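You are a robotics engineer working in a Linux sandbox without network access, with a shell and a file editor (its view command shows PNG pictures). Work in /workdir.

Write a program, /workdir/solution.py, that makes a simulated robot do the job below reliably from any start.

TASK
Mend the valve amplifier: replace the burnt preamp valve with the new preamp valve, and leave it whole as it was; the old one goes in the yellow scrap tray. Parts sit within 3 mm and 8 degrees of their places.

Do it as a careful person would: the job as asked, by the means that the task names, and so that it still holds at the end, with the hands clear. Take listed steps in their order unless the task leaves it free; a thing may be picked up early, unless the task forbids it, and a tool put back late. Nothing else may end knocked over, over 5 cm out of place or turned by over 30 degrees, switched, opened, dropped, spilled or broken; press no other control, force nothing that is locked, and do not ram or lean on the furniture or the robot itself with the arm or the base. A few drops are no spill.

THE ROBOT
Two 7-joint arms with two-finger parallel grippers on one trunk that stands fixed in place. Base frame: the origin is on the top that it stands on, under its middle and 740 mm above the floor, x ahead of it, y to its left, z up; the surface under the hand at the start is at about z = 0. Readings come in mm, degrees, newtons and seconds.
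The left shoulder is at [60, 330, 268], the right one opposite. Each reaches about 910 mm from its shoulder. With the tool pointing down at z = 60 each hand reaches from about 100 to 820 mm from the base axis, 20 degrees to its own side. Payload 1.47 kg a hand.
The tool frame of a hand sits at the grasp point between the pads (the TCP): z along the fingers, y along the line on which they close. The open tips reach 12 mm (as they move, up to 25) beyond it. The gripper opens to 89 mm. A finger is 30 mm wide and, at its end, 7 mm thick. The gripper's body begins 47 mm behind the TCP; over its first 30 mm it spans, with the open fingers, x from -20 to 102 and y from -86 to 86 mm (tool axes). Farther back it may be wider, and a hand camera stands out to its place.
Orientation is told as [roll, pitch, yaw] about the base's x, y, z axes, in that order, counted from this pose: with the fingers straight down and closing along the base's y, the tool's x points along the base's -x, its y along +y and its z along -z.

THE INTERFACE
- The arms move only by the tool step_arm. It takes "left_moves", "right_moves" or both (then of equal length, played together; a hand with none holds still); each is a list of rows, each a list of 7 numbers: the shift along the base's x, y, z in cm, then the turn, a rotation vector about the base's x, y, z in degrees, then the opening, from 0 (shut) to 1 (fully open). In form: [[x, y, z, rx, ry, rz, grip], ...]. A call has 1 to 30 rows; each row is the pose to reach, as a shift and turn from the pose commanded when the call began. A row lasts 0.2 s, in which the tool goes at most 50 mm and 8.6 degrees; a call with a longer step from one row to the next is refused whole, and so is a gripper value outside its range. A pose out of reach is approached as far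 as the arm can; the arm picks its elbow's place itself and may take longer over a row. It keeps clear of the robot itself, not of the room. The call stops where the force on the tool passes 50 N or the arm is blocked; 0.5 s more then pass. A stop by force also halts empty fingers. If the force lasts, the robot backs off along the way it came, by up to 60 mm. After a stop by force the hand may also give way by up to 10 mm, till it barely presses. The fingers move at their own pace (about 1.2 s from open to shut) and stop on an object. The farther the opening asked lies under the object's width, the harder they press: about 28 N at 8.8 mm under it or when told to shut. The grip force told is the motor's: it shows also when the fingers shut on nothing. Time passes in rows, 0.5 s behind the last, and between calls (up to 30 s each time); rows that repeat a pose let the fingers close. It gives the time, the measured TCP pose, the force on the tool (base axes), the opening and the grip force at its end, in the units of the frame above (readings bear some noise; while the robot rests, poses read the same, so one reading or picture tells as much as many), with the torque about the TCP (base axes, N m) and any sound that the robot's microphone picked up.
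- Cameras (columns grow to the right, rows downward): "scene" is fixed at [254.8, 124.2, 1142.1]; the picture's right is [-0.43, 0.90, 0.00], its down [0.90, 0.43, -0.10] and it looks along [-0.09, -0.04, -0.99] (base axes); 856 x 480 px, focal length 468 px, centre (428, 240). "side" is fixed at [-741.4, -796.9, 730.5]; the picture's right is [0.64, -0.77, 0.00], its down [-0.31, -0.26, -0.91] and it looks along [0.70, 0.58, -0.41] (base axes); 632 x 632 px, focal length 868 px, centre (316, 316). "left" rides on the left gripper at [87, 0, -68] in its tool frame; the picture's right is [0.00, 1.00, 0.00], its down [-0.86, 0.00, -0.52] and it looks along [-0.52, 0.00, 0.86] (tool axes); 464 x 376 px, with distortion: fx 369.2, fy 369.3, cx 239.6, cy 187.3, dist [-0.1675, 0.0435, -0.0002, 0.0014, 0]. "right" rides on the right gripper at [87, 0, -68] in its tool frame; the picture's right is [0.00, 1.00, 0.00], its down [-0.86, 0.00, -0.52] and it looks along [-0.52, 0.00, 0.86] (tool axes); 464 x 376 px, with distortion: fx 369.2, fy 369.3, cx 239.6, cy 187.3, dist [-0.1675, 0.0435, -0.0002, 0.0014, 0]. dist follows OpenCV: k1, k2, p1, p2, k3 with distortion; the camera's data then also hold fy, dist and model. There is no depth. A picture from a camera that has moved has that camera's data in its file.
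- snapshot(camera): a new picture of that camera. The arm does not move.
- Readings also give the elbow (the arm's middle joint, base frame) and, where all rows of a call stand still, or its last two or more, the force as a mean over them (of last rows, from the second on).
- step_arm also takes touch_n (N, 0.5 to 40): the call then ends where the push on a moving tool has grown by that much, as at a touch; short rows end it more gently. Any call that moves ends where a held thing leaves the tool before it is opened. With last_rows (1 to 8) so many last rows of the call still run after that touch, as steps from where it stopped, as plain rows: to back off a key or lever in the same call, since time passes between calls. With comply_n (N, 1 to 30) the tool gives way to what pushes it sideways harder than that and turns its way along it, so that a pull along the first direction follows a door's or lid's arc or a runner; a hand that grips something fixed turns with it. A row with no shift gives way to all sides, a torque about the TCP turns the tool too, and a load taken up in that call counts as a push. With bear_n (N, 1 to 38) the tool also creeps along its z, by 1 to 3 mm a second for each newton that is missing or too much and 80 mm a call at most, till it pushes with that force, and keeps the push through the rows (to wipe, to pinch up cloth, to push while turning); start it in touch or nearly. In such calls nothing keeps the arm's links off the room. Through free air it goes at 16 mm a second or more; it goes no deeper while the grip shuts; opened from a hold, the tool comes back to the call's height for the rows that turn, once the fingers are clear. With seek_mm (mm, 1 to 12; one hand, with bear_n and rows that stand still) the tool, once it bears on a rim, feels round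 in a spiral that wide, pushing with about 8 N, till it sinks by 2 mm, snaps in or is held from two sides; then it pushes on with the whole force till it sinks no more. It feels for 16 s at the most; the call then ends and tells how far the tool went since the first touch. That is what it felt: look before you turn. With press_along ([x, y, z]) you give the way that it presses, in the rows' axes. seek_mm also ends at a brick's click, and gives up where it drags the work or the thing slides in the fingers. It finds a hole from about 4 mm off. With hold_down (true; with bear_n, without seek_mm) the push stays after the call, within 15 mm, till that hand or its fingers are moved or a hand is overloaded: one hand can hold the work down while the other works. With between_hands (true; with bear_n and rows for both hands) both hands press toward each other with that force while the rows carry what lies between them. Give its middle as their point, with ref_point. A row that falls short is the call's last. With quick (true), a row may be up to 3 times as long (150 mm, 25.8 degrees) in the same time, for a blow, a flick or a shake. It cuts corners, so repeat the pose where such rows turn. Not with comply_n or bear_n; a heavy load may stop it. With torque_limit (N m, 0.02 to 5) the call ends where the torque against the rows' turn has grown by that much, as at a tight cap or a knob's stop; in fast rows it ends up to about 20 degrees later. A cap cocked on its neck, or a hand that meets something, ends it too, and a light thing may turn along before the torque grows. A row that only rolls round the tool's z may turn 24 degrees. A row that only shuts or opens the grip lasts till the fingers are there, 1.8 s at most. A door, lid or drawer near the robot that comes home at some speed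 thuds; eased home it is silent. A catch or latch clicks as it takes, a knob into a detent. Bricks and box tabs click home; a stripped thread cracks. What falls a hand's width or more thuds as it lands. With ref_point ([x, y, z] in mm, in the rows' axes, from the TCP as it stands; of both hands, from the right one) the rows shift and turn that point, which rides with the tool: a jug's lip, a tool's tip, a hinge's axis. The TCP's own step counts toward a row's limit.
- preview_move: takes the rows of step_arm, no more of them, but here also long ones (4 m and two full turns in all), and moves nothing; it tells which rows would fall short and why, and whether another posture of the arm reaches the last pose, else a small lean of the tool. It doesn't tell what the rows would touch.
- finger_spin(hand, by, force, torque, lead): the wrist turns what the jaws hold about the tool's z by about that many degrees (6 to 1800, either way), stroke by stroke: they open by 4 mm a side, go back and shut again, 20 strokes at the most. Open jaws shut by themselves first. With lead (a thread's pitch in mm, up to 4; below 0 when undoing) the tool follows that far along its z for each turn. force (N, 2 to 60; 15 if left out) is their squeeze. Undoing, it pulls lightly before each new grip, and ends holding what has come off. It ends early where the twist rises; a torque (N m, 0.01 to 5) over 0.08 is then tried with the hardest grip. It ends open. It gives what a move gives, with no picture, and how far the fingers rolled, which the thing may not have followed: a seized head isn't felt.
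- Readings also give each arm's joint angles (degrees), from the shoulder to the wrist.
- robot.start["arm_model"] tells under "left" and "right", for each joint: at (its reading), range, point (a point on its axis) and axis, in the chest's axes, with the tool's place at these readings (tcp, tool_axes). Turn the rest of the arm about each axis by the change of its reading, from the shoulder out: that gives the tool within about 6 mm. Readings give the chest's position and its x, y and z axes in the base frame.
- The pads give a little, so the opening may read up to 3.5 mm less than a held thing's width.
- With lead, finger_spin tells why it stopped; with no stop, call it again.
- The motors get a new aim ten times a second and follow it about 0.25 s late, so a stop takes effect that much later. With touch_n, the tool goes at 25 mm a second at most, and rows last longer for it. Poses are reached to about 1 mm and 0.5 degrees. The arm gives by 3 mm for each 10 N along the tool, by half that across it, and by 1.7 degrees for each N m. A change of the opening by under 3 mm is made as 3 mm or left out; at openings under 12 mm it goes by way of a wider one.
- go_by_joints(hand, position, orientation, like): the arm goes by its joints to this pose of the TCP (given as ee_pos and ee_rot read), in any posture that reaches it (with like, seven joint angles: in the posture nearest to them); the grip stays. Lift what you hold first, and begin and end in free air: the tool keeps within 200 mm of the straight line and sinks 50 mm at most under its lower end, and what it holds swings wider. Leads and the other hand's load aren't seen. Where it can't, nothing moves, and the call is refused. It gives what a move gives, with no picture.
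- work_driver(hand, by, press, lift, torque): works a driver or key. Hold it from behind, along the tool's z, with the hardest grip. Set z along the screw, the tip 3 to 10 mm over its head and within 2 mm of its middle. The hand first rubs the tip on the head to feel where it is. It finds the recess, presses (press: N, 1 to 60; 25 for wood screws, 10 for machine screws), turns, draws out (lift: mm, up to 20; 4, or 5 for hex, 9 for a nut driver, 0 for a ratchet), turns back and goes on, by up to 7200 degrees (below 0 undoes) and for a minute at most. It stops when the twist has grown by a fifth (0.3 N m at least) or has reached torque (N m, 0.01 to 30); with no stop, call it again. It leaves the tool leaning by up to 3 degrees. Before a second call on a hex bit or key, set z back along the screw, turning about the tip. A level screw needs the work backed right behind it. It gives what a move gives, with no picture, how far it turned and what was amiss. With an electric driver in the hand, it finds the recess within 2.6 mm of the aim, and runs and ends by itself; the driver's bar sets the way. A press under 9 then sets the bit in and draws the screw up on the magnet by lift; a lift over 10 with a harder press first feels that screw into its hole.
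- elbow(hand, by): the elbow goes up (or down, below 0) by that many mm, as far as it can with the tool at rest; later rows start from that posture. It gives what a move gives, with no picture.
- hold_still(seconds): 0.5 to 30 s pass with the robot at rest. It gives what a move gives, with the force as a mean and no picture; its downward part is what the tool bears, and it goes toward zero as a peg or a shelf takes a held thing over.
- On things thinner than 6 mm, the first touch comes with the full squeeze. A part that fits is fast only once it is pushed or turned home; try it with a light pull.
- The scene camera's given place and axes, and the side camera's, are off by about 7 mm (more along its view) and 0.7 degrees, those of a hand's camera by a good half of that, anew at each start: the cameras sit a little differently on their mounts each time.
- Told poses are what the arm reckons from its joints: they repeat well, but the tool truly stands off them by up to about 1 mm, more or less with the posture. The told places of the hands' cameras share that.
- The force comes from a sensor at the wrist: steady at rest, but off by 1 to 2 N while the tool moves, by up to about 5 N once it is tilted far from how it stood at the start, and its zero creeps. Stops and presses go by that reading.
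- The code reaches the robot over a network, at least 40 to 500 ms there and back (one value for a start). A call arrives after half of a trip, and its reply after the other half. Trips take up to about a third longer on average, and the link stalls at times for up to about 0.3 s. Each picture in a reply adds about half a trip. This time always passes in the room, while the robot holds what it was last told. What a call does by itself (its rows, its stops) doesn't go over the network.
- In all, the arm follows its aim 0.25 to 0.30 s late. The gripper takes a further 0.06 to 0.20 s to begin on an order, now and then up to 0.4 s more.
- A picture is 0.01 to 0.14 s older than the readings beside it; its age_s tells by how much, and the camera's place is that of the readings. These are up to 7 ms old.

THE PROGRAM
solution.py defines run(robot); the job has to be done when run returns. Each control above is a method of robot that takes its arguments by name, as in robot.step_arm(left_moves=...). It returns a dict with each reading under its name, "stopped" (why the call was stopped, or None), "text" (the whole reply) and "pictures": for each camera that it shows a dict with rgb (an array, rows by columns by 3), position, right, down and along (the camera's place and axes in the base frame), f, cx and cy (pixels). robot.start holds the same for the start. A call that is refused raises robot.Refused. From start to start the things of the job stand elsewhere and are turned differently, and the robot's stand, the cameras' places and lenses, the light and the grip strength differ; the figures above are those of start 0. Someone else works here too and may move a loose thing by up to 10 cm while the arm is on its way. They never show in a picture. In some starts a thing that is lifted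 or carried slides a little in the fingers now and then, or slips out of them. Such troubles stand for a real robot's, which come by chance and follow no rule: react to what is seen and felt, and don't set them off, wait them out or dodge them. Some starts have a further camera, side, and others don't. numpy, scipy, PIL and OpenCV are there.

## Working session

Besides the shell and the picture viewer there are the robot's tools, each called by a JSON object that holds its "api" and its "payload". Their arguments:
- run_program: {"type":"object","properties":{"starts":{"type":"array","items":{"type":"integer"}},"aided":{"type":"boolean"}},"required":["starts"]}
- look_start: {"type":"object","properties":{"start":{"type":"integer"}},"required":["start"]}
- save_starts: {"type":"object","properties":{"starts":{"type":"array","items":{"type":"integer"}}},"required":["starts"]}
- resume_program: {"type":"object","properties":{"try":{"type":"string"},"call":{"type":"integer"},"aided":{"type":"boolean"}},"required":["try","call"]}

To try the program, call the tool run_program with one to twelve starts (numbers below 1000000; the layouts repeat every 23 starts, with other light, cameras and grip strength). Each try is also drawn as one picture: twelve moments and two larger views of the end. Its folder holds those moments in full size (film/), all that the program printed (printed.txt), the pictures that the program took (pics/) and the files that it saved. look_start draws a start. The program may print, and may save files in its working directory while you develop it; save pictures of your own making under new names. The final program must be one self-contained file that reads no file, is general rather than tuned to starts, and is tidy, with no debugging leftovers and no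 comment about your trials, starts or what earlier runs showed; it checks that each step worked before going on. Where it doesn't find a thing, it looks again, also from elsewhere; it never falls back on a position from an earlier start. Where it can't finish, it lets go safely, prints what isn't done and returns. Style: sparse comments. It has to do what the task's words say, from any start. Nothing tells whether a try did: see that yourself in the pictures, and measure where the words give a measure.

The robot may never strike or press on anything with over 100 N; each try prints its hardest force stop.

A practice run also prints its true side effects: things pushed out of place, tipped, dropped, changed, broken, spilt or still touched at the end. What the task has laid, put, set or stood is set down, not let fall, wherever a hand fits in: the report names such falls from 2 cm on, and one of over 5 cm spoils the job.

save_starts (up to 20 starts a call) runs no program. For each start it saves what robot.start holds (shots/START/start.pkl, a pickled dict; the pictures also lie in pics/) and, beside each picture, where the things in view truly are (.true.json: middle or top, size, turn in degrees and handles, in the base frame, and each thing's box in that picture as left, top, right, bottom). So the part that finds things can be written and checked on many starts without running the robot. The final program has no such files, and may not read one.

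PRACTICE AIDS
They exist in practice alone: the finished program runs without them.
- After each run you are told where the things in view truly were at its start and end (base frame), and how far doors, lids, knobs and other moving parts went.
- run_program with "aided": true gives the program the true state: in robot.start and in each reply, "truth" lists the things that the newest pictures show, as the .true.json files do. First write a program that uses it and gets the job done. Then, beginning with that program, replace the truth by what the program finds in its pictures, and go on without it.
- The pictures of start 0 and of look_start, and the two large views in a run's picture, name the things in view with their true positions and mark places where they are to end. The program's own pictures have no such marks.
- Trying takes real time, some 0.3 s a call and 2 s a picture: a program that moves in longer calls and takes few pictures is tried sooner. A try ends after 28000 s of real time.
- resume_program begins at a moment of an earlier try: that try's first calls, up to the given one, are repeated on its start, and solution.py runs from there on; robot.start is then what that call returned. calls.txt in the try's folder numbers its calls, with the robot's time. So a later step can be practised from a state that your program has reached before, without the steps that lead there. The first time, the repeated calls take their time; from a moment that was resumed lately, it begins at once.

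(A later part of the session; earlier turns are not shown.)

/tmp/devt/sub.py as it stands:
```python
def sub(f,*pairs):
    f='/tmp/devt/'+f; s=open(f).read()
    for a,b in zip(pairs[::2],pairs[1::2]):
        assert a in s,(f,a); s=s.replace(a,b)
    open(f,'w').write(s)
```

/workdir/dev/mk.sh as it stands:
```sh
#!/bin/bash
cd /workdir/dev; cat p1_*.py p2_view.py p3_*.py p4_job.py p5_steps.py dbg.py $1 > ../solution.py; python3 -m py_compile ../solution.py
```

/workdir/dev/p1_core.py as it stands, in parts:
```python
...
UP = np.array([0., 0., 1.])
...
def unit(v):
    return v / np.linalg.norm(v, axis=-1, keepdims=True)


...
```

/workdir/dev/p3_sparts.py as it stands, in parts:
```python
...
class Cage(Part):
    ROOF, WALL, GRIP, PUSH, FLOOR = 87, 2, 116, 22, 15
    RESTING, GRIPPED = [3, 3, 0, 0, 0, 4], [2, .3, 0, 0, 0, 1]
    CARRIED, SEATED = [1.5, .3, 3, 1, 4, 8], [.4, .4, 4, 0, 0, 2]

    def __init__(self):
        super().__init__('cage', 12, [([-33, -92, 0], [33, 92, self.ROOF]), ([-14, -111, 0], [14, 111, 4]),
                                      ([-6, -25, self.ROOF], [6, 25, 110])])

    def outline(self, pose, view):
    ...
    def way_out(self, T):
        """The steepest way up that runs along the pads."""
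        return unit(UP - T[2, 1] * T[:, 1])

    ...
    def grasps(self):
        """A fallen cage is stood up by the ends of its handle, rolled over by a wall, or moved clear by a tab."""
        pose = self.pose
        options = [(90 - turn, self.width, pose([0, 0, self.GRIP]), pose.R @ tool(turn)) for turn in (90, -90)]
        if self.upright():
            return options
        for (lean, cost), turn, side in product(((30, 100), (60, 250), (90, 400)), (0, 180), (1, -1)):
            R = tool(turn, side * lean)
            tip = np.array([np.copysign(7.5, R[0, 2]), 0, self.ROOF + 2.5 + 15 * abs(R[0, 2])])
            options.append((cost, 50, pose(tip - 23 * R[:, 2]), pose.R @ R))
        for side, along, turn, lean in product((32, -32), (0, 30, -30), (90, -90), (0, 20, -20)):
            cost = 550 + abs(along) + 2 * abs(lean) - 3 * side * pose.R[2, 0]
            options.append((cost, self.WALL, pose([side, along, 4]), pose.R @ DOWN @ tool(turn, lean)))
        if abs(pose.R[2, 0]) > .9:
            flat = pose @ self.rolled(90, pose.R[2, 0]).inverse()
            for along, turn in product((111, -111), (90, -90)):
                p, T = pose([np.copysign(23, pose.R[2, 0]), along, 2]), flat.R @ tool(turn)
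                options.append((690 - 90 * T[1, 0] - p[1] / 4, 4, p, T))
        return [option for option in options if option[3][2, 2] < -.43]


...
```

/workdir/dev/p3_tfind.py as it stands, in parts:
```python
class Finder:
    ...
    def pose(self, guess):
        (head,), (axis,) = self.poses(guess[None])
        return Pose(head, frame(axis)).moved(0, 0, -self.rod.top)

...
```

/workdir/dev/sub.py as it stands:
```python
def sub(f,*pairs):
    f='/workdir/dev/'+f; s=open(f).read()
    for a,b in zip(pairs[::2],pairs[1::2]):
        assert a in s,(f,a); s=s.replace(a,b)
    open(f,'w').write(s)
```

```bash
cd /workdir/dev; cat p5_steps.py
```

```text
class Job(Worker):
    def __init__(self, robot):
        super().__init__(robot)
        self.amp, self.socket, self.cage, self.shield = Amplifier(), Socket(), Cage(), Shield()
        self.old, self.new = Valve('burnt valve'), Valve('new valve')
        self.tray, self.shots, self.troubled = None, [], False

    def survey(self):
        arm, shift = self.arm, 15 * len(self.shots)
        if not self.shots:
            for q in np.array([[100., -30, -100, 95, 0, 70, -90], [150, -10, -168, 80, 0, 75, -90]]):
                self.other.by_joints(*self.other.forward(q)[:2], q)
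        arm.move(arm.p + UP * max(400 - arm.p[2], 0), grip=OPEN)
        log('TAG', 'survey')
        for x, y in ((230, 470), (230, 100), (210, -200)):
            p, T = self.aim(np.array([x + shift, y, 0.]), 180 - shift / 2, 560, 20)
            q = arm.posture(p, T)
            if (q is not None and arm.by_joints(p, T, q)) or self.travel(p, T):
                self.shots.append(self.take())
        check(self.shots, 'the table is out of view')
        pictures = [shot[0] for shot in self.shots]
        self.mount = measure_mount(pictures, self.told)
        self.grey = np.median([light_and_hue(picture['rgb'])[1] for picture in pictures], (0, 1, 2))
        far = self.map_table()
        log('TAG', 'cage round')
        self.align(far, self.look_round(self.cage.pose([0, 0, self.cage.ROOF]), 220))
        self.map_table()

    def align(self, far, near):
        """Fits the amplifier's place and the camera's tilt to all views at once."""
        place = lambda x: self.amp.pose.moved(x[0], x[1], 0, x[2])

        def outline(x, view):
            hand = Pose(view.p, view.T)
            curves = self.cage.outline(place(x).moved(0, 0, DECK), view)
            curves += self.amp.outline(place(x), view) * (view in far)
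            return [((hand @ Pose(R=spin(-x[3:])) @ hand.inverse())(points), colour) for points, colour in curves]

        x, share = fit(far + near, outline, np.zeros(6), [5, 5, 2, .5, .5, .5], WIDE)
        log('align', x, place(x).p, share)
        check(near and share > .45, 'the cage is not to be seen on the amplifier')
        self.mount = [spin(x[3:]) @ told for told in self.mount]
        self.place_amp(place(x))

    def map_table(self):
        room, views = self.room, [View(*shot, self.mount, OPEN, self.grey) for shot in self.shots]
        check(self.find_amp(views), 'the amplifier is not to be seen')
        check(self.find_tray(views), 'the scrap tray is not to be seen')
        score, board = room.match(views, 'green', 12, (44, 39))
        log('board', score, board.p)
        if score > .3:
            room.put('board', room.block(board, (50, 45), 12), room.disc(board.p, 20, 21))
        self.new.pose, self.new.lost = board if score > .3 else self.amp.pose.moved(0, -220), True
        self.cage.pose = self.amp.pose.moved(0, 0, DECK)
        room.stamp(self.cage)
        room.scan(views)
        self.floor = Part.FLOOR
        return views

    def find_amp(self, views):
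        amp, fits = Amplifier(), []
        score, chassis = self.room.match(views, 'red', 50, (72, 142))
        for turn in (0, 180):
            amp.pose = chassis.moved(0, 0, 0, turn).moved(-amp.BACK, 0)
            fits.append(amp.refit(views, [10, 10, .01, .01, .01, 4], reaches=(12, 8, 5, 3, 2)))
        pose, share = max(fits, key=itemgetter(1))
        log('amp', score, pose.p, share)
        if score > .3 and share > .3 and pose.gap(self.amp.pose) > 8:
            self.place_amp(pose)
        return score > .3 and share > .3

    def place_amp(self, pose):
        self.amp.pose, self.socket.pose = pose, pose.moved(0, self.amp.SOCKET, DECK)
        self.room.put('amplifier', *self.amp.heights(self.room))

    def find_tray(self, views):
        room = self.room
        score, tray = room.match(views, 'yellow', 18, (65, 50))
        log('tray', score, tray.p, bearing(tray.R[:, 0]))
        if score > .6:
            self.tray = tray
            room.put('tray', room.block(tray, (66, 51), 26) - room.block(tray, (55, 40), 22))
        return score > .6

    def locate_tray(self):
        for i, place in enumerate([self.tray.p] + self.places_round(self.tray.p)):
            log('TAG', 'tray')
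            views = self.look_round(place, 360 if i else 270, 1 if self.held else 2)
            if views and self.find_tray(views):
                return views
        raise Trouble('the scrap tray is nowhere to be seen')

    def spot_cage(self, views, place):
        """The cage's pose, or None: from its handle and roof where it stands, else from its silhouette."""
        cage, room, fits = Cage(), self.room, [(None, 0)]
        within = np.linalg.norm(room.xy - place[:2], axis=-1) < 200
        for level in (0, DECK):
            score, handle = room.match(views, 'wood', level + 104, (8, 26), within)
            cage.pose = handle.moved(0, 0, level)
            log('handle', level, score, handle.p)
            if score > .2:
                fits.append(cage.refit(views, [6, 6, 0, 0, 0, 8], reaches=(14, 10, 7, 4, 2, 2)))
        pose, share = max(fits, key=itemgetter(1))
        if share > .5:
            return pose
        score, cage.pose = CageFinder(views, room).search(place)
        log('found', cage.middle(), cage.pose.R[:, 2], score)
        if cage.pose.R[2, 2] < .5 and score > .75:
            return cage.pose
        pose, share = max(*fits, cage.refit(views, [4, 4, 4, 3, 3, 3], reaches=WIDE), key=itemgetter(1))
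        return pose if share > .4 else None

    def locate_cage(self):
        cage = self.cage
        self.room.put(cage.name)
        self.arm.move(grip=OPEN)
        for place in self.places_round(cage.middle())[:4]:
            log('TAG', 'cage far')
            views = self.look_round(place * [1, 1, 0] + UP * 110, 380)
            pose = views and self.spot_cage(views, place)
            if pose and pose.R[2, 2] < .985:
                place = pose([0, 0, 55])
                log('TAG', 'cage near')
                pose = self.spot_cage(self.look_round(place + UP * 20, 380) + views, place)
            if pose:
                cage.pose, cage.lost = pose.moved(0, 0, 0, 180 * (pose.R[:, 1] @ cage.pose.R[:, 1] < 0)), False
                return self.room.stamp(cage)
        raise Trouble('the cage is nowhere to be seen')

    def locate(self, part):
        if part is self.cage:
            return self.locate_cage()
        views = self.locate_rod(part, 4 if part is self.new else 3)
        if part is self.new and part.upright():
            part.find_stripe(views, self.room.without(part))

    def in_socket(self, part):
        return isinstance(part, Rod) and part.upright() and part.pose.gap(self.socket.pose.moved(0, 0, 4)) < 9

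    def approach(self, part):
        """Brings the open hand over a part, and returns the place where it is to grip."""
        if not self.in_socket(part):
            return self.reach_for(part)
        p, part.span = self.socket.pose([0, 0, part.GRIP + 2]), part.width
        self.arm.move(grip=part.width + 14)
        check(self.travel(p + HOVER * UP, self.socket.pose.R @ tool(0)), 'the socket is out of reach')
        return p

    def sight(self, part, view):
        """How a part has shifted from where it was thought to be, or None if it isn't there."""
        if isinstance(part, Valve) and self.in_socket(part):
            return Pose() if self.sight_socket(view) else None
        if isinstance(part, Valve) or (part is self.shield and abs(part.pose.R[2, 2]) < .985):
            finder = Finder(part, [view], self.room, part.middle())
            _, scores = finder.refine(finder.guess(part.pose).repeat(6, 0), 4, 1.2)
            log('sight', scores[0])
            return Pose() if scores[0] > -6 else None
        if part is self.cage and not part.upright():
            return Pose()
        pose, share = part.refit([view], part.RESTING, reaches=FAR)
        return pose @ part.pose.inverse() if share > .6 else None

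    def sight_socket(self, view):
        pose, share = self.socket.refit([view], self.socket.RESTING, reaches=WIDE)
        if share > .5 and self.socket.empty:
            self.socket.pose = pose
        return share > .5 and pose.gap(self.socket.pose) < 3

    def pick(self, part):
        arm = self.arm
        for doubts in range(3):
            before = part.middle()
            if part.lost or (part is self.new and not self.in_socket(part)):
                self.locate(part)
            found_again = doubts and np.linalg.norm(part.middle() - before) < 6
            p = self.approach(part)
            log('TAG', part.name, 'over')
            view = self.view()
            shift = self.sight(part, view)
            if not shift and part is self.shield and part.upright() and part.find_mouth(view):
                continue
            shift = shift or (found_again and Pose())
            if shift:
                part.pose = shift @ part.pose
                break
            self.lose(part)
        check(shift, f'the {part.name} is not where it was seen')
        part.lost, seated = True, self.in_socket(part)
        if seated and part is self.shield:
            self.socket.pose = Pose(part.pose.p, self.socket.pose.R)
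        self.take_hold(part, shift(p), shift.R @ arm.T)
        self.settle(part)
        self.carry(part, 66 if seated else 100 if part is self.cage and part.pose.p[2] > 50 else 26)

    def lose(self, part):
        part.lost = True
        self.arm.move(self.arm.p + UP * 60)
        log('TAG', 'amp')
        views = part.pose.p[2] > DECK - 5 and self.look_round(self.amp.pose([30, 0, 150]), 370)
        if views:
            self.find_amp(views)

    def settle(self, part):
        """Works out where the closed fingers have brought a part that still rests on its place."""
        hand = Pose(self.arm.pos, self.arm.T)
        if isinstance(part, Rod) and part.span == part.width:
            local = hand.inverse() @ part.pose
            axis = unit(local.R[:, 2] * [1, 0, 1])
            straight = spin(np.degrees(np.cross(local.R[:, 2], axis))) @ local.R
            part.pose = hand @ Pose(local([0, 0, 30]) * [1, 0, 1], straight).moved(0, 0, -30)
        part.marked = False
        if part is self.old or hand.R[:, 2] @ part.pose.R[:, 2] > -.998:
            return
        log('TAG', part.name, 'grip')
        view = self.view()
        if part is self.new and not part.find_stripe([view], Room()):
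            return
        pose, share = part.refit([view], part.GRIPPED, Pose(part.pose([0, 0, part.length]), hand.R), WIDE)
        if share > .3:
            part.pose, part.marked = pose, share > .5

    def park(self):
        places = {self.cage: ((45, 123), (60, 400)), self.shield: ((30, 30), (120, 200))}
        half, near = places.get(self.held, ((40, 40), (150, -190)))
        near = self.amp.pose.moved(*near)
        if self.held is self.cage and self.in_hand.R[2, 2] > -.9:
            _, along, toward_handle = self.cage.pose.R.T
            x, y, _ = self.amp.pose([60, 570, 0]) - 60 * toward_handle
            half, near = (80, 123), Pose().moved(x, y, 0, bearing(along) - 90)
        elif self.in_hand.R[2, 2] > -.9:
            half, near = (45, 45), self.amp.pose.moved(30, 630)
        self.set_down(self.free_spots(half, near))

    def press_home(self, home, clear):
        """Lowers the held part from the height clear onto its home, pushes it in and lets go."""
        arm, part, snaps = self.arm, self.held, self.arm.snaps
        p, T = self.pose_for(home)
        arm.move(p + UP * clear, T, step=8, rest=2)
        above = self.lower(p, 4)
        if above > 13:
            arm.move(rest=8, bear_n=6, seek_mm=3)
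            above = self.lower(np.r_[arm.p[:2], p[2]], 4)
        check(abs(above) < 13, f'the {part.name} does not go onto its place')
        for more, options in ((0, {}), (3, {}), (6, {}), (6, {'seek_mm': 3})):
            arm.move(rest=9, bear_n=part.PUSH + more, **options)
            if arm.snaps > snaps or arm.stopped:
                break
        if not arm.stopped:
            arm.move(arm.p + UP * (part.PUSH + more) / 4, rest=1)
        check(arm.snaps > snaps, f'the {part.name} did not snap home')
        self.in_hand = Pose(arm.pos, arm.T).inverse() @ home
        self.let_go()
        log('TAG', part.name, 'home')
        view = self.view()
        if part is self.new:
            arm.move(T=self.socket.pose.R @ tool(0), rest=1)
            view = self.view()
            part.find_stripe([view], Room())
        pose, share = part.refit([view], part.SEATED)
        off = home.inverse() @ pose
        log('off', off.p, bearing(off.R[:, 0]), share)
        close = abs(np.r_[off.p, bearing(off.R[:, 0])]) < [2, 2, 5 if part is self.new else 3, 5]
        check(share > .5 and close.all(), f'the {part.name} does not sit right')

    def take_cage_off(self):
        self.pick(self.cage)
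        self.shield.pose = self.socket.pose.moved(0, 0, 0, 180)
        self.room.stamp(self.shield)
        self.park()

    def take_shield_off(self):
        self.old.pose = self.socket.pose.moved(0, 0, 2)
        self.room.stamp(self.old)
        self.pick(self.shield)
        self.park()

    def scrapped(self):
        finder = Finder(self.old, self.locate_tray(), self.room, self.tray.p)
        guesses, scores = finder.search(85)
        log('found', guesses[0], scores[0])
        return scores[0] > -2 and (abs(self.tray.inverse()(finder.pose(guesses[0])([0, 0, 27]))) < [60, 45, 40]).all()

    def scrap_old_valve(self):
        if not (self.socket.empty and self.scrapped()):
            self.pick(self.old)
            self.socket.empty = True
            self.locate_tray()
            self.set_down([self.tray.moved(x, 0, 4) for x in (0, 25, -25)], stand=False)
            self.old.lost = True
            check(self.scrapped(), 'the burnt valve is not in the tray')

    def held_straight(self):
        x, _, z = self.in_hand([0, 0, self.held.GRIP])
        return self.in_hand.R[2, 2] < -.995 and abs(x) < 6 and z > -6

    def keyed(self):
        """Whether the new valve is held straight, with its stripe toward the camera."""
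        return self.held_straight() and self.new.marked and abs(bearing(self.in_hand.R[:, 0])) < 30

    def pick_until(self, part, ready):
        """Picks a part up, and parks it and grips it anew until it is held the right way."""
        for _ in range(4):
            self.pick(part)
            if ready():
                return
            self.park()
        raise Trouble(f'the {part.name} could not be gripped the right way')

    def fit_new_valve(self):
        valve = self.new
        self.pick_until(valve, self.keyed)
        home = lambda: self.socket.pose.moved(0, 0, 2, 180)
        check(self.travel(*self.pose_for(home().moved(0, 0, 42))), 'the socket is out of reach')
        log('TAG', 'socket')
        view = self.view()
        check(self.sight_socket(view), 'the socket is not where it was')
        self.follow_held()
        check(valve.find_stripe([view], Room()), 'the stripe has turned out of view')
        self.in_hand = Pose(self.arm.pos, self.arm.T).inverse() @ valve.pose
        self.gauge(view)
        check(self.keyed(), 'the new valve has turned in the fingers')
        self.press_home(home(), 16)
        self.socket.empty = False

    def put_shield_on(self):
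        self.pick_until(self.shield, self.held_straight)
        turn = bearing(DOWN @ self.in_hand.R[:, 0])
        home = self.socket.pose.moved(0, 0, 0, 180 if abs(turn) > 155 else turn)
        check(self.travel(*self.pose_for(home.moved(0, 0, 72))), 'the socket is out of reach')
        log('TAG', 'shield up')
        view = self.view()
        check(self.sight_socket(view), 'the socket is not where it was')
        self.gauge(view)
        self.press_home(home, 66)

    def put_cage_on(self):
        self.pick_until(self.cage, self.held_straight)
        home = self.amp.pose.moved(0, 0, DECK)
        check(self.travel(*self.pose_for(home.moved(0, 0, 100))), 'the amplifier is out of reach')
        log('TAG', 'cage up')
        self.gauge(self.view())
        self.press_home(home, 90)

    def recover(self):
        """After trouble: notes where a dropped part should lie, sets a held one down, and frees the hand."""
        arm, part = self.arm, self.held
        if part and not self.holds(part):
            self.follow_held()
            self.held, part.lost = None, True
            part.pose = Pose().moved(*part.middle()[:2], 0, bearing(part.pose.R[:, 1]) - 90)
        elif not part and arm.grip == 0:
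            arm.move(grip=arm.width + 14)
        if self.shield.lost and np.linalg.norm((self.shield.pose.p - self.socket.pose.p)[:2]) < 20:
            self.shield.pose, self.shield.lost = self.socket.pose.moved(0, 0, 0, 180), False
        arm.move(arm.p + UP * np.clip(260 - arm.p[2], 0, 100), step=10)
        if self.held:
            self.park()

    def attempt(self, step, tries=6):
        for _ in range(tries):
            try:
                if self.troubled:
                    self.recover()
                self.troubled = False
                step()
                return True
            except (Trouble, self.robot.Refused) as trouble:
                print(f'Trouble: {trouble}.')
                log('TROUBLE', trouble)
                self.troubled = True
        return False

    def withdraw(self):
        arm = self.arm
        if self.troubled:
            self.attempt(lambda: None, 2)
        if self.held:
            self.lower(arm.p * [1, 1, 0], 3)
            self.let_go()
        arm.move(arm.p + UP * max(320 - arm.p[2], 0))


def run(robot):
    robot = Spy(robot)
    job = Job(robot)
    log_job(job)
    steps = [(job.survey, 'find the amplifier'),
             (job.take_cage_off, 'take the cage off'),
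             (job.take_shield_off, 'take the shield off'),
             (job.scrap_old_valve, 'put the burnt valve in the scrap tray'),
             (job.fit_new_valve, 'fit the new valve'),
             (job.put_shield_on, 'put the shield back'),
             (job.put_cage_on, 'put the cage back')]
    while steps and job.attempt(steps[0][0]):
        steps.pop(0)
    job.withdraw()
    print('Not done: ' + ', '.join(words for _, words in steps) + '.' if steps else 'The amplifier is mended.')
```

```bash
cd /workdir/dev; python3 - <<'E'
from sub import sub
sub('p3_sparts.py', "if abs(pose.R[2, 0]) > .9:", "if abs(pose.R[2, 0]) > .5:")
E
cat hook_cage2.py; cat hook_cage.py; cat res.sh; ./mk.sh hook_cage2.py; cat p3_ucage.py
```

```text
def hook(job):
    rng=np.random.default_rng(int(job.robot.start['pictures']['left']['rgb'].sum()))
    spy=job.robot; real=spy.__getattr__('step_arm')
    plan=[rng.uniform(118,150)]
    log('PLAN',plan)
    def step(**kw):
        part=job.held; rows=kw['left_moves']
        if plan and part is job.cage and len(kw)==1 and rows[0][6]==0 and len(rows)>2:
            ys=job.arm.p[1]+10*np.array(rows)[:,1]-job.amp.pose.p[1]
            if ys.max()>plan[0]:
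                k=max(int(np.argmin(abs(ys-plan[0])))-1,0); plan.clear()
                rows=rows[:k]+[r[:6]+[(part.span+12)/OPEN] for r in (rows+rows[-1:]*2)[k:k+2]]
                real(left_moves=rows); o=real(left_moves=[[0,0,0,0,0,0,0]]); log('DROP',part.name,o['left_ee_pos'])
                return dict(o,stopped='left the tool')
        return real(**kw)
    spy.step_arm=step
    job.take_shield_off=job.fit_new_valve=job.put_shield_on=lambda:None
    job.scrap_old_valve=lambda:None

def hook(job):
    rng=np.random.default_rng(int(job.robot.start['pictures']['left']['rgb'].sum()))
    spy=job.robot; real=spy.__getattr__('step_arm')
    k=int(rng.integers(0,2))
    plan=[['cage',k,int(rng.integers(14,30)) if k else int(rng.integers(17,33))]]
    log('PLAN',plan); st=dict(last=None,count={})
    def step(**kw):
        part=job.held; rows=kw['left_moves']
        if part is not st['last'] and part: st['count'][part.name]=st['count'].get(part.name,-1)+1
        st['last']=part
        for pl in plan:
            if part and pl[0]==part.name and st['count'][part.name]>=pl[1] and len(kw)==1 and rows[0][6]==0 and len(rows)>2:
                if pl[2]>=len(rows): pl[2]-=len(rows); continue
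                k=pl[2]; plan.remove(pl)
                rows=rows[:k]+[r[:6]+[(part.span+12)/OPEN] for r in (rows+rows[-1:]*2)[k:k+2]]
                real(left_moves=rows); o=real(left_moves=[[0,0,0,0,0,0,0]]); log('DROP',part.name,o['left_ee_pos'])
                return dict(o,stopped='left the tool')
        return real(**kw)
    spy.step_arm=step
    job.take_shield_off=job.fit_new_valve=job.put_shield_on=lambda:None
    job.scrap_old_valve=lambda:None
#!/bin/sh
cd /workdir/runs
for d in $1_*; do echo "$d $(tail -1 $d/printed.txt) | slips $(grep -c 'left the tool' $d/log.txt) | leant $(grep -c leant $d/log.txt) | $(grep TROUBLE $d/log.txt | cut -d'|' -f1 | cut -c9- | tr '\n' ';')"; done


class CageFinder:
    """Scores poses of a fallen cage, taken at the middle of its body, by how the dark body and the handle show."""
    HALF = np.array([33, 92, 43.5])
    EDGES = np.array([signs for signs in product((-1, 0, 1), repeat=3) if signs.count(0) == 1])

    def __init__(self, views, room):
        self.views, self.ground, self.cues = views, np.minimum(room.things['amplifier'], DECK), []
        self.cells = room.cells
        for view in views:
            level = np.percentile(view.light[view.mask('grey') & (view.clear > 0)], 60)
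            low = cv2.morphologyEx(view.light, cv2.MORPH_OPEN, np.ones((9, 9)))
            high = cv2.morphologyEx(view.light, cv2.MORPH_CLOSE, np.ones((9, 9)))
            dark = np.clip((level - low + np.minimum(high - low, .25)) / .25 - 2.2, -1, 1)
            dark[view.mask('red') & ~view.mask('wood')] = -1
            cues = np.dstack([dark, view.mask('wood')]) * view.clear[..., None]
            self.cues.append(cv2.GaussianBlur(np.float32(cues), (0, 0), 1.2))
        counts = np.where(self.EDGES[:, 1], 3, 6)
        self.signs = self.EDGES.repeat(counts, 0)
        along = np.concatenate([np.linspace(-.9, .9, n) for n in counts])
        self.rim = self.HALF * np.where(self.signs, self.signs, along[:, None])

    def score(self, centres, axes, gap):
        handle = np.array([*product((-3, 3), (-21, 0, 21), (52, 63))])
        place = lambda points: centres[:, None] + points @ axes.transpose(0, 2, 1)
        inner, outer = self.rim - gap * self.signs, self.rim + gap * self.signs
        probes = [place(points) for points in (inner, outer, handle, handle * [1, 2.4, 1])]
        total = 0
        for view, cues in zip(self.views, self.cues):
            eye = (view.eye - centres)[:, None] @ axes
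            bounds = (eye * self.signs > self.HALF).sum(-1) == 1
            inside, outside, on, beside = (sample(cues, view.pixel(points)) for points in probes)
            total += inside[..., 0].mean(1) - (outside[..., 0] * bounds).sum(1) / np.maximum(bounds.sum(1), 1)
            missed = (eye[..., 2] > self.HALF[2]) * np.maximum(.4 - on[..., 1], 0) * (on[..., 0] != 0)
            total += (.6 * on[..., 1] - .3 * beside[..., 1] - missed).mean(1)
        rim = place(np.r_[self.rim, handle])
        afloat = (rim[..., 2] - self.ground[self.cells(rim)] * (rim[..., 2] > DECK - 15)).min(1)
        return total / len(self.views) - abs(afloat) / (16 * gap)

    def search(self, near):
        random = np.random.default_rng(0)
        places = np.mgrid[-220:221:15, -220:221:15, 35:140:25].reshape(3, -1).T + near * [1, 1, 0]
        places = places[places[:, 0] > -20]
        dark = sum(sample(cv2.GaussianBlur(cues[..., 0], (0, 0), 20), view.pixel(places))
                   for view, cues in zip(self.views, self.cues))
        turns = [spin([0, 0, yaw]) @ spin([pitch, 0, 0]) @ spin([0, roll, 0])
                 for yaw, pitch, roll in product(range(0, 180, 18), (0, 35, -35), range(0, 360, 45))]
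        centres, axes = map(np.array, zip(*product(places[np.argsort(-dark)[:100]], turns)))
        order = np.argsort(-self.score(centres, axes, 12))
        rolls = np.array([spin([0, 90 * k * (k < 4), 0]) for k in range(50)])
        for i, gap in enumerate(np.geomspace(12, 2.5, 14)):
            order = order[:max(200 >> i // 2, 8)]
            nudges = random.normal(size=(len(order), 50, 6)) * gap * .7 * np.linspace(0, 1, 50)[:, None]
            centres = (centres[order, None] + nudges[..., :3]).reshape(-1, 3)
            axes = (axes[order, None] @ rolls).reshape(-1, 3, 3)
            axes = Rotation.from_rotvec(nudges[..., 3:].reshape(-1, 3), True).as_matrix() @ axes
            scores = self.score(centres, axes, gap).reshape(-1, 50)
            order = (scores.argmax(1) + 50 * np.arange(len(scores)))[np.argsort(-scores.max(1))]
        return scores.max(), Pose(centres[order[0]], axes[order[0]]).moved(0, 0, -self.HALF[2])
```

{"api": "run_program", "payload": {"starts": [330,331,332,333,334,335], "aided": true}}

```text
start 330: the program ran to its end; ended at 376 s after 184 calls; force stops 0; side effects: none; picture: runs/052_start330/film.png
truly, at the start (base frame, mm): new preamp valve middle [145.0, -181.0, 39.0], turned 73.0 degrees; power valve middle [135.0, 20.0, 100.0], turned -90.0 degrees; rectifier valve middle [135.0, -36.0, 96.0], turned -90.0 degrees; valve shield middle [135.0, 76.0, 89.0], turned -90.0 degrees; valve cage middle [135.0, 20.0, 115.0], turned -90.0 degrees; yellow scrap tray top [265.0, -332.0, 4.0], turned 90.0 degrees; amplifier leaflet middle [449.0, 138.0, 133.0], turned -91.0 degrees; blue mini plug middle [374.0, -292.0, 5.0], turned 90.0 degrees; blue mini plug middle [374.0, -328.0, 5.0], turned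 90.0 degrees; blue mini plug middle [374.0, -258.0, 5.0], turned 90.0 degrees; blue mini plug middle [374.0, -222.0, 5.0], turned 90.0 degrees; yellow scrap tray middle [265.0, -332.0, 13.0], turned -90.0 degrees; blue harness lead middle [449.0, -309.0, 2.0]; blue mini plug middle [374.0, -188.0, 5.0], turned 90.0 degrees; blue harness lead middle [449.0, -239.0, 2.0]; blue mini plug middle [374.0, -152.0, 5.0], turned 90.0 degrees
truly, at the end (base frame, mm): new preamp valve middle [145.0, -181.0, 39.0], turned 73.0 degrees; power valve middle [135.0, 20.0, 100.0], turned -90.0 degrees; rectifier valve middle [135.0, -36.0, 96.0], turned -90.0 degrees; valve shield middle [135.0, 76.0, 89.0], turned -90.0 degrees; valve cage middle [135.0, 20.0, 115.0], turned -90.0 degrees; yellow scrap tray top [265.0, -332.0, 4.0], turned 90.0 degrees; valve amplifier middle [158.0, 20.0, 59.0], turned -90.0 degrees; spare valve board middle [106.0, -206.0, 11.0], turned -91.0 degrees; amplifier leaflet middle [449.0, 138.0, 133.0], turned -91.0 degrees; blue mini plug middle [374.0, -152.0, 5.0], turned 90.0 degrees; blue mini plug middle [374.0, -188.0, 5.0], turned 90.0 degrees
Trouble: the arm was stopped on its way.
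The amplifier is mended.

start 331: the program ran to its end; ended at 311 s after 171 calls; force stops 0; side effects: none; picture: runs/052_start331/film.png
truly, at the start (base frame, mm): new preamp valve middle [69.0, -158.0, 39.0], turned 141.0 degrees; power valve middle [135.0, 20.0, 100.0], turned -90.0 degrees; rectifier valve middle [135.0, -36.0, 96.0], turned -90.0 degrees; valve shield middle [135.0, 76.0, 89.0], turned -90.0 degrees; valve cage middle [135.0, 20.0, 115.0], turned -90.0 degrees; yellow scrap tray top [265.0, -332.0, 4.0], turned 90.0 degrees; blue mini plug middle [374.0, -328.0, 5.0], turned 90.0 degrees; blue mini plug middle [374.0, -292.0, 5.0], turned 90.0 degrees; yellow scrap tray middle [265.0, -332.0, 13.0], turned -90.0 degrees; blue mini plug middle [374.0, -258.0, 5.0], turned 90.0 degrees; amplifier leaflet middle [462.0, 165.0, 133.0], turned -102.0 degrees; blue mini plug middle [374.0, -222.0, 5.0], turned 90.0 degrees; blue harness lead middle [449.0, -309.0, 2.0]; blue mini plug middle [374.0, -188.0, 5.0], turned 90.0 degrees; blue harness lead middle [449.0, -239.0, 2.0]; blue mini plug middle [374.0, -152.0, 5.0], turned 90.0 degrees
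truly, at the end (base frame, mm): new preamp valve middle [69.0, -158.0, 39.0], turned 141.0 degrees; power valve middle [135.0, 20.0, 100.0], turned -90.0 degrees; rectifier valve middle [135.0, -36.0, 96.0], turned -90.0 degrees; valve shield middle [135.0, 76.0, 89.0], turned -90.0 degrees; valve cage middle [135.0, 20.0, 115.0], turned -90.0 degrees; yellow scrap tray top [265.0, -332.0, 4.0], turned 90.0 degrees; valve amplifier middle [158.0, 20.0, 59.0], turned -90.0 degrees; spare valve board middle [96.0, -199.0, 11.0], turned -93.0 degrees; amplifier leaflet middle [462.0, 165.0, 133.0], turned -102.0 degrees; blue mini plug middle [374.0, -152.0, 5.0], turned 90.0 degrees; blue mini plug middle [374.0, -188.0, 5.0], turned 90.0 degrees
Trouble: the arm was stopped on its way.
The amplifier is mended.

start 332: the program ran to its end; ended at 303 s after 163 calls; force stops 0; side effects: none; picture: runs/052_start332/film.png
truly, at the start (base frame, mm): new preamp valve middle [43.0, -174.0, 27.0], turned 100.0 degrees; power valve middle [135.0, 70.0, 100.0], turned -90.0 degrees; rectifier valve middle [135.0, 14.0, 96.0], turned -90.0 degrees; valve shield middle [135.0, 126.0, 89.0], turned -90.0 degrees; valve cage middle [135.0, 70.0, 115.0], turned -90.0 degrees; yellow scrap tray top [265.0, -282.0, 4.0], turned 90.0 degrees; amplifier leaflet middle [445.0, 136.0, 133.0], turned -90.0 degrees; blue mini plug middle [374.0, -138.0, 5.0], turned 90.0 degrees; blue mini plug middle [374.0, -172.0, 5.0], turned 90.0 degrees; blue mini plug middle [374.0, -102.0, 5.0], turned 90.0 degrees; blue mini plug middle [374.0, -208.0, 5.0], turned 90.0 degrees; blue mini plug middle [374.0, -242.0, 5.0], turned 90.0 degrees; blue harness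 lead middle [449.0, -119.0, 2.0]; blue harness lead middle [449.0, -189.0, 2.0]; blue mini plug middle [374.0, -278.0, 5.0], turned 90.0 degrees; blue harness lead middle [449.0, -259.0, 2.0]
truly, at the end (base frame, mm): new preamp valve middle [43.0, -174.0, 27.0], turned 100.0 degrees; power valve middle [135.0, 70.0, 100.0], turned -90.0 degrees; rectifier valve middle [135.0, 14.0, 96.0], turned -90.0 degrees; valve shield middle [135.0, 126.0, 89.0], turned -90.0 degrees; valve cage middle [135.0, 70.0, 115.0], turned 90.0 degrees; yellow scrap tray top [265.0, -282.0, 4.0], turned 90.0 degrees; valve amplifier middle [158.0, 70.0, 59.0], turned -90.0 degrees; amplifier leaflet middle [445.0, 136.0, 133.0], turned -90.0 degrees; spare valve board middle [98.0, -213.0, 11.0], turned -103.0 degrees; blue mini plug middle [374.0, -102.0, 5.0], turned 90.0 degrees; blue mini plug middle [374.0, -138.0, 5.0], turned 90.0 degrees
Trouble: the arm was stopped on its way.
Trouble: the fingers met something over the cage.
Trouble: the arm was stopped on its way.
The amplifier is mended.

start 333: the program ran to its end; ended at 348 s after 172 calls; force stops 0; side effects: none; picture: runs/052_start333/film.png
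truly, at the start (base frame, mm): new preamp valve middle [159.0, -254.0, 39.0], turned 90.0 degrees; power valve middle [135.0, 20.0, 100.0], turned -90.0 degrees; rectifier valve middle [135.0, -36.0, 96.0], turned -90.0 degrees; valve shield middle [135.0, 76.0, 89.0], turned -90.0 degrees; valve cage middle [135.0, 20.0, 115.0], turned -90.0 degrees; yellow scrap tray top [265.0, -332.0, 4.0], turned 90.0 degrees; amplifier leaflet middle [451.0, 173.0, 133.0], turned -104.0 degrees; blue harness lead middle [449.0, -169.0, 2.0]; blue mini plug middle [374.0, -152.0, 5.0], turned 90.0 degrees; yellow scrap tray middle [265.0, -332.0, 13.0], turned -90.0 degrees; blue mini plug middle [374.0, -258.0, 5.0], turned 90.0 degrees; blue mini plug middle [374.0, -292.0, 5.0], turned 90.0 degrees; blue mini plug middle [374.0, -222.0, 5.0], turned 90.0 degrees; blue mini plug middle [374.0, -188.0, 5.0], turned 90.0 degrees; blue mini plug middle [374.0, -328.0, 5.0], turned 90.0 degrees; valve amplifier middle [158.0, 20.0, 59.0], turned -90.0 degrees
truly, at the end (base frame, mm): new preamp valve middle [159.0, -254.0, 39.0], turned 90.0 degrees; power valve middle [135.0, 20.0, 100.0], turned -90.0 degrees; rectifier valve middle [135.0, -36.0, 96.0], turned -90.0 degrees; valve shield middle [135.0, 76.0, 89.0], turned -90.0 degrees; valve cage middle [135.0, 20.0, 115.0], turned -90.0 degrees; yellow scrap tray top [265.0, -332.0, 4.0], turned 90.0 degrees; valve amplifier middle [158.0, 20.0, 59.0], turned -90.0 degrees; spare valve board middle [124.0, -209.0, 11.0], turned -83.0 degrees; amplifier leaflet middle [451.0, 173.0, 133.0], turned -104.0 degrees; blue mini plug middle [374.0, -152.0, 5.0], turned 90.0 degrees; blue mini plug middle [374.0, -188.0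, 5.0], turned 90.0 degrees
Trouble: the arm was stopped on its way.
Trouble: the cage slipped out.
The amplifier is mended.

start 334: the program ran to its end; ended at 348 s after 223 calls; force stops 0; side effects: none; picture: runs/052_start334/film.png
truly, at the start (base frame, mm): new preamp valve middle [143.0, -159.0, 27.0], turned 72.0 degrees; power valve middle [135.0, 20.0, 100.0], turned -90.0 degrees; rectifier valve middle [135.0, -36.0, 96.0], turned -90.0 degrees; valve shield middle [135.0, 76.0, 89.0], turned -90.0 degrees; valve cage middle [135.0, 20.0, 115.0], turned -90.0 degrees; yellow scrap tray top [265.0, -332.0, 4.0], turned 90.0 degrees; amplifier leaflet middle [447.0, 134.0, 133.0], turned -90.0 degrees; blue mini plug middle [374.0, -292.0, 5.0], turned 90.0 degrees; blue mini plug middle [374.0, -258.0, 5.0], turned 90.0 degrees; blue mini plug middle [374.0, -328.0, 5.0], turned 90.0 degrees; blue mini plug middle [374.0, -222.0, 5.0], turned 90.0 degrees; blue mini plug middle [374.0, -188.0, 5.0], turned 90.0 degrees; blue harness lead middle [449.0, -309.0, 2.0]; blue harness lead middle [449.0, -239.0, 2.0]; yellow scrap tray middle [265.0, -332.0, 13.0], turned -90.0 degrees; blue mini plug middle [374.0, -152.0, 5.0], turned 90.0 degrees
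truly, at the end (base frame, mm): new preamp valve middle [143.0, -159.0, 27.0], turned 72.0 degrees; power valve middle [135.0, 20.0, 100.0], turned -90.0 degrees; rectifier valve middle [135.0, -36.0, 96.0], turned -90.0 degrees; valve shield middle [135.0, 76.0, 89.0], turned -90.0 degrees; valve cage middle [135.0, 189.0, 80.0], turned -107.0 degrees; burnt preamp valve middle [135.0, 76.0, 89.0], turned -90.0 degrees; yellow scrap tray top [265.0, -332.0, 4.0], turned 90.0 degrees; amplifier leaflet middle [447.0, 134.0, 133.0], turned -90.0 degrees; valve amplifier middle [158.0, 20.0, 59.0], turned -90.0 degrees
Trouble: the arm was stopped on its way.
Trouble: the fingers met something over the cage.
Trouble: the cage is out of reach.
Trouble: the fingers met something over the cage.
Trouble: the fingers met something over the cage.
Trouble: the fingers met something over the cage.
Not done: take the cage off, take the shield off, put the burnt valve in the scrap tray, fit the new valve, put the shield back, put the cage back.

start 335: the program ran to its end; ended at 409 s after 187 calls; force stops 0; side effects: none; picture: runs/052_start335/film.png
truly, at the start (base frame, mm): new preamp valve middle [120.0, -114.0, 39.0], turned -14.0 degrees; power valve middle [135.0, 70.0, 100.0], turned -90.0 degrees; rectifier valve middle [135.0, 14.0, 96.0], turned -90.0 degrees; valve shield middle [135.0, 126.0, 89.0], turned -90.0 degrees; valve cage middle [135.0, 70.0, 115.0], turned -90.0 degrees; yellow scrap tray top [265.0, -282.0, 4.0], turned 90.0 degrees; amplifier leaflet middle [458.0, 160.0, 133.0], turned -72.0 degrees; blue mini plug middle [374.0, -138.0, 5.0], turned 90.0 degrees; blue mini plug middle [374.0, -172.0, 5.0],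 turned 90.0 degrees; blue mini plug middle [374.0, -102.0, 5.0], turned 90.0 degrees; blue mini plug middle [374.0, -208.0, 5.0], turned 90.0 degrees; blue mini plug middle [374.0, -242.0, 5.0], turned 90.0 degrees; blue harness lead middle [449.0, -119.0, 2.0]; blue harness lead middle [449.0, -189.0, 2.0]
truly, at the end (base frame, mm): new preamp valve middle [120.0, -114.0, 39.0], turned -14.0 degrees; power valve middle [135.0, 70.0, 100.0], turned -90.0 degrees; rectifier valve middle [135.0, 14.0, 96.0], turned -90.0 degrees; valve shield middle [135.0, 126.0, 89.0], turned -91.0 degrees; valve cage middle [135.0, 70.0, 115.0], turned 90.0 degrees; yellow scrap tray top [265.0, -282.0, 4.0], turned 90.0 degrees; valve amplifier middle [158.0, 70.0, 59.0], turned -90.0 degrees; spare valve board middle [95.0, -155.0, 11.0], turned -86.0 degrees; amplifier leaflet middle [461.0, 158.0, 133.0], turned -72.0 degrees; blue mini plug middle [374.0, -102.0, 5.0], turned 90.0 degrees; blue mini plug middle [374.0, -138.0, 5.0], turned 90.0 degrees
Trouble: the arm was stopped on its way.
Trouble: the fingers met something over the cage.
Trouble: the fingers met something over the cage.
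Trouble: the arm was stopped on its way.
The amplifier is mended.
```

View /workdir/runs/052_start334/film.png

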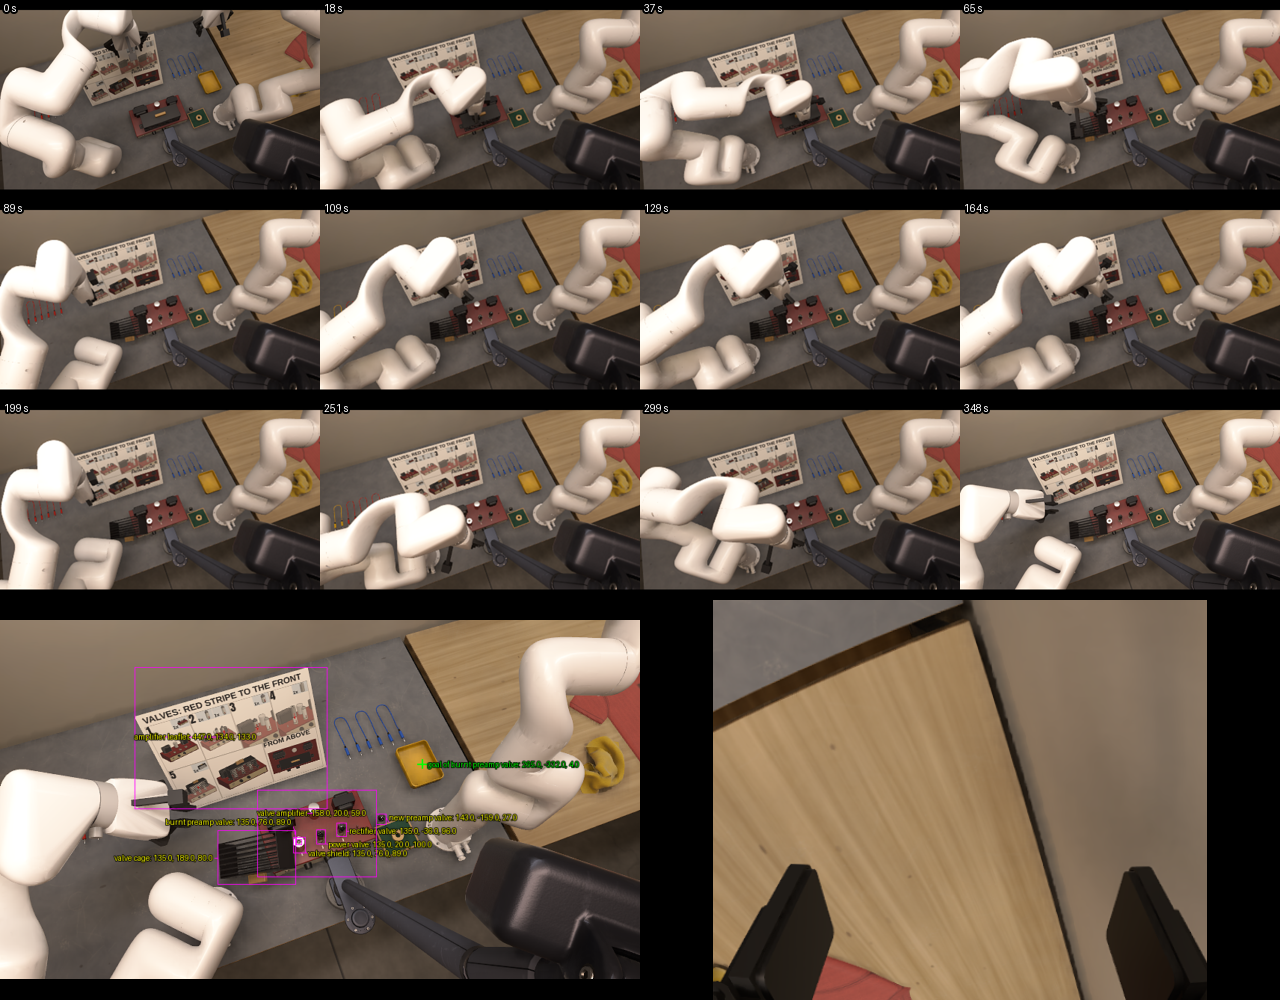

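```bash
cd /workdir/runs/052_start334; grep -E "TROUBLE|found|grasp|DROP|handle" log.txt | cut -c1-220
```

```text
grasp 0.0 30 [134.97  19.82 176.  ] [ 0.   -0.   90.01] 42.0
DROP cage [177.3, 143.0, 270.8]
TROUBLE the arm was stopped on its way | T [132.0, 175.0, 104.0] -88.0 78
handle 0 0.27334666 [ 87. 189.   0.]
handle 60.0 0.22915079 [ 81. 189.   0.]
found [134.22 185.99  82.98] [-0.98  0.17 -0.11] 1.53 | T [134.0, 186.0, 82.0] -105.0 97
handle 0 0.33755663 [ 90. 195.   0.]
handle 60.0 0.19411357 [-39. 201.   0.]
found [134.76 186.36  83.03] [-0.98  0.18 -0.11] 1.49 | T [134.0, 186.0, 82.0] -105.0 97
grasp 549.69 22 [209.84 277.97  42.66] [-27.01 -31.3  -98.38] 42.0
TROUBLE the fingers met something over the cage | T [140.0, 193.0, 86.0] -105.0 90
handle 0 0.45266226 [ 90. 195.   0.]
handle 60.0 0.23152849 [ 57. 198.   0.]
found [134.18 187.44  82.71] [-0.98  0.18 -0.12] 1.55 | T [134.0, 187.0, 82.0] -105.0 97
handle 0 0.42723143 [ 90. 195.   0.]
handle 60.0 0.23308183 [ 57. 198.   0.]
found [134.19 187.6   81.25] [-0.98  0.18 -0.13] 1.48 | T [134.0, 187.0, 82.0] -105.0 97
TROUBLE the cage is out of reach | T [134.0, 187.0, 82.0] -105.0 97
handle 0 0.46022603 [ 90. 195.   0.]
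handle 60.0 0.22730982 [ 57. 195.   0.]
found [134.81 187.78  81.48] [-0.97  0.19 -0.12] 1.56 | T [134.0, 187.0, 81.0] -106.0 97
handle 0 0.4290386 [ 90. 198.   0.]
handle 60.0 0.23089403 [ 57. 201.   0.]
found [135.03 188.25  81.46] [-0.97  0.19 -0.12] 1.49 | T [135.0, 188.0, 81.0] -106.0 97
grasp 692.65 22 [212.26 280.03  45.79] [-28.83  23.32  74.14] 42.0
TROUBLE the fingers met something over the cage | T [141.0, 195.0, 85.0] -107.0 91
handle 0 0.40009433 [ 90. 198.   0.]
handle 60.0 0.24469577 [ 60. 201.   0.]
found [134.96 189.11  81.05] [-0.97  0.24 -0.09] 1.39 | T [134.0, 188.0, 81.0] -106.0 98
handle 0 0.39052308 [ 90. 198.   0.]
handle 60.0 0.2324343 [ 57. 201.   0.]
found [134.48 188.09  81.79] [-0.97  0.2  -0.13] 1.36 | T [134.0, 188.0, 81.0] -107.0 98
grasp 748.99 22 [212.38 279.15  45.74] [ -25.09  -30.97 -100.22] 42.0
TROUBLE the fingers met something over the cage | T [141.0, 196.0, 85.0] -107.0 90
handle 0 0.44874305 [ 90. 198.   0.]
handle 60.0 0.2303767 [ 57. 201.   0.]
found [134.32 188.47  81.45] [-0.97  0.21 -0.13] 1.52 | T [135.0, 189.0, 81.0] -107.0 98
handle 0 0.4228491 [ 90. 198.   0.]
handle 60.0 0.2361928 [ 57. 201.   0.]
found [134.39 188.42  81.14] [-0.97  0.2  -0.13] 1.47 | T [135.0, 189.0, 81.0] -107.0 98
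grasp 892.79 22 [212.74 279.54  46.24] [-28.58  23.06  73.52] 42.0
TROUBLE the fingers met something over the cage | T [141.0, 196.0, 85.0] -107.0 90
```

```bash
cd /workdir/dev; python3 - <<'E'
from sub import sub
sub('p3_sparts.py', '''        """The steepest way up that runs along the pads."""
        return unit(UP - T[2, 1] * T[:, 1])''', '''        """Straight back from a tab; else the steepest way up that runs along the pads."""
        return -T[:, 2] if self.span == self.TAB else unit(UP - T[2, 1] * T[:, 1])''',
"ROOF, WALL, GRIP, PUSH, FLOOR = 87, 2, 116, 22, 15", "ROOF, WALL, TAB, GRIP, PUSH, FLOOR = 87, 2, 4, 116, 22, 15",
"- p[1] / 4, 4, p, T))", "- p[1] / 4, self.TAB, p, T))")
E
./mk.sh hook_cage2.py
```

```text
(no output)
```

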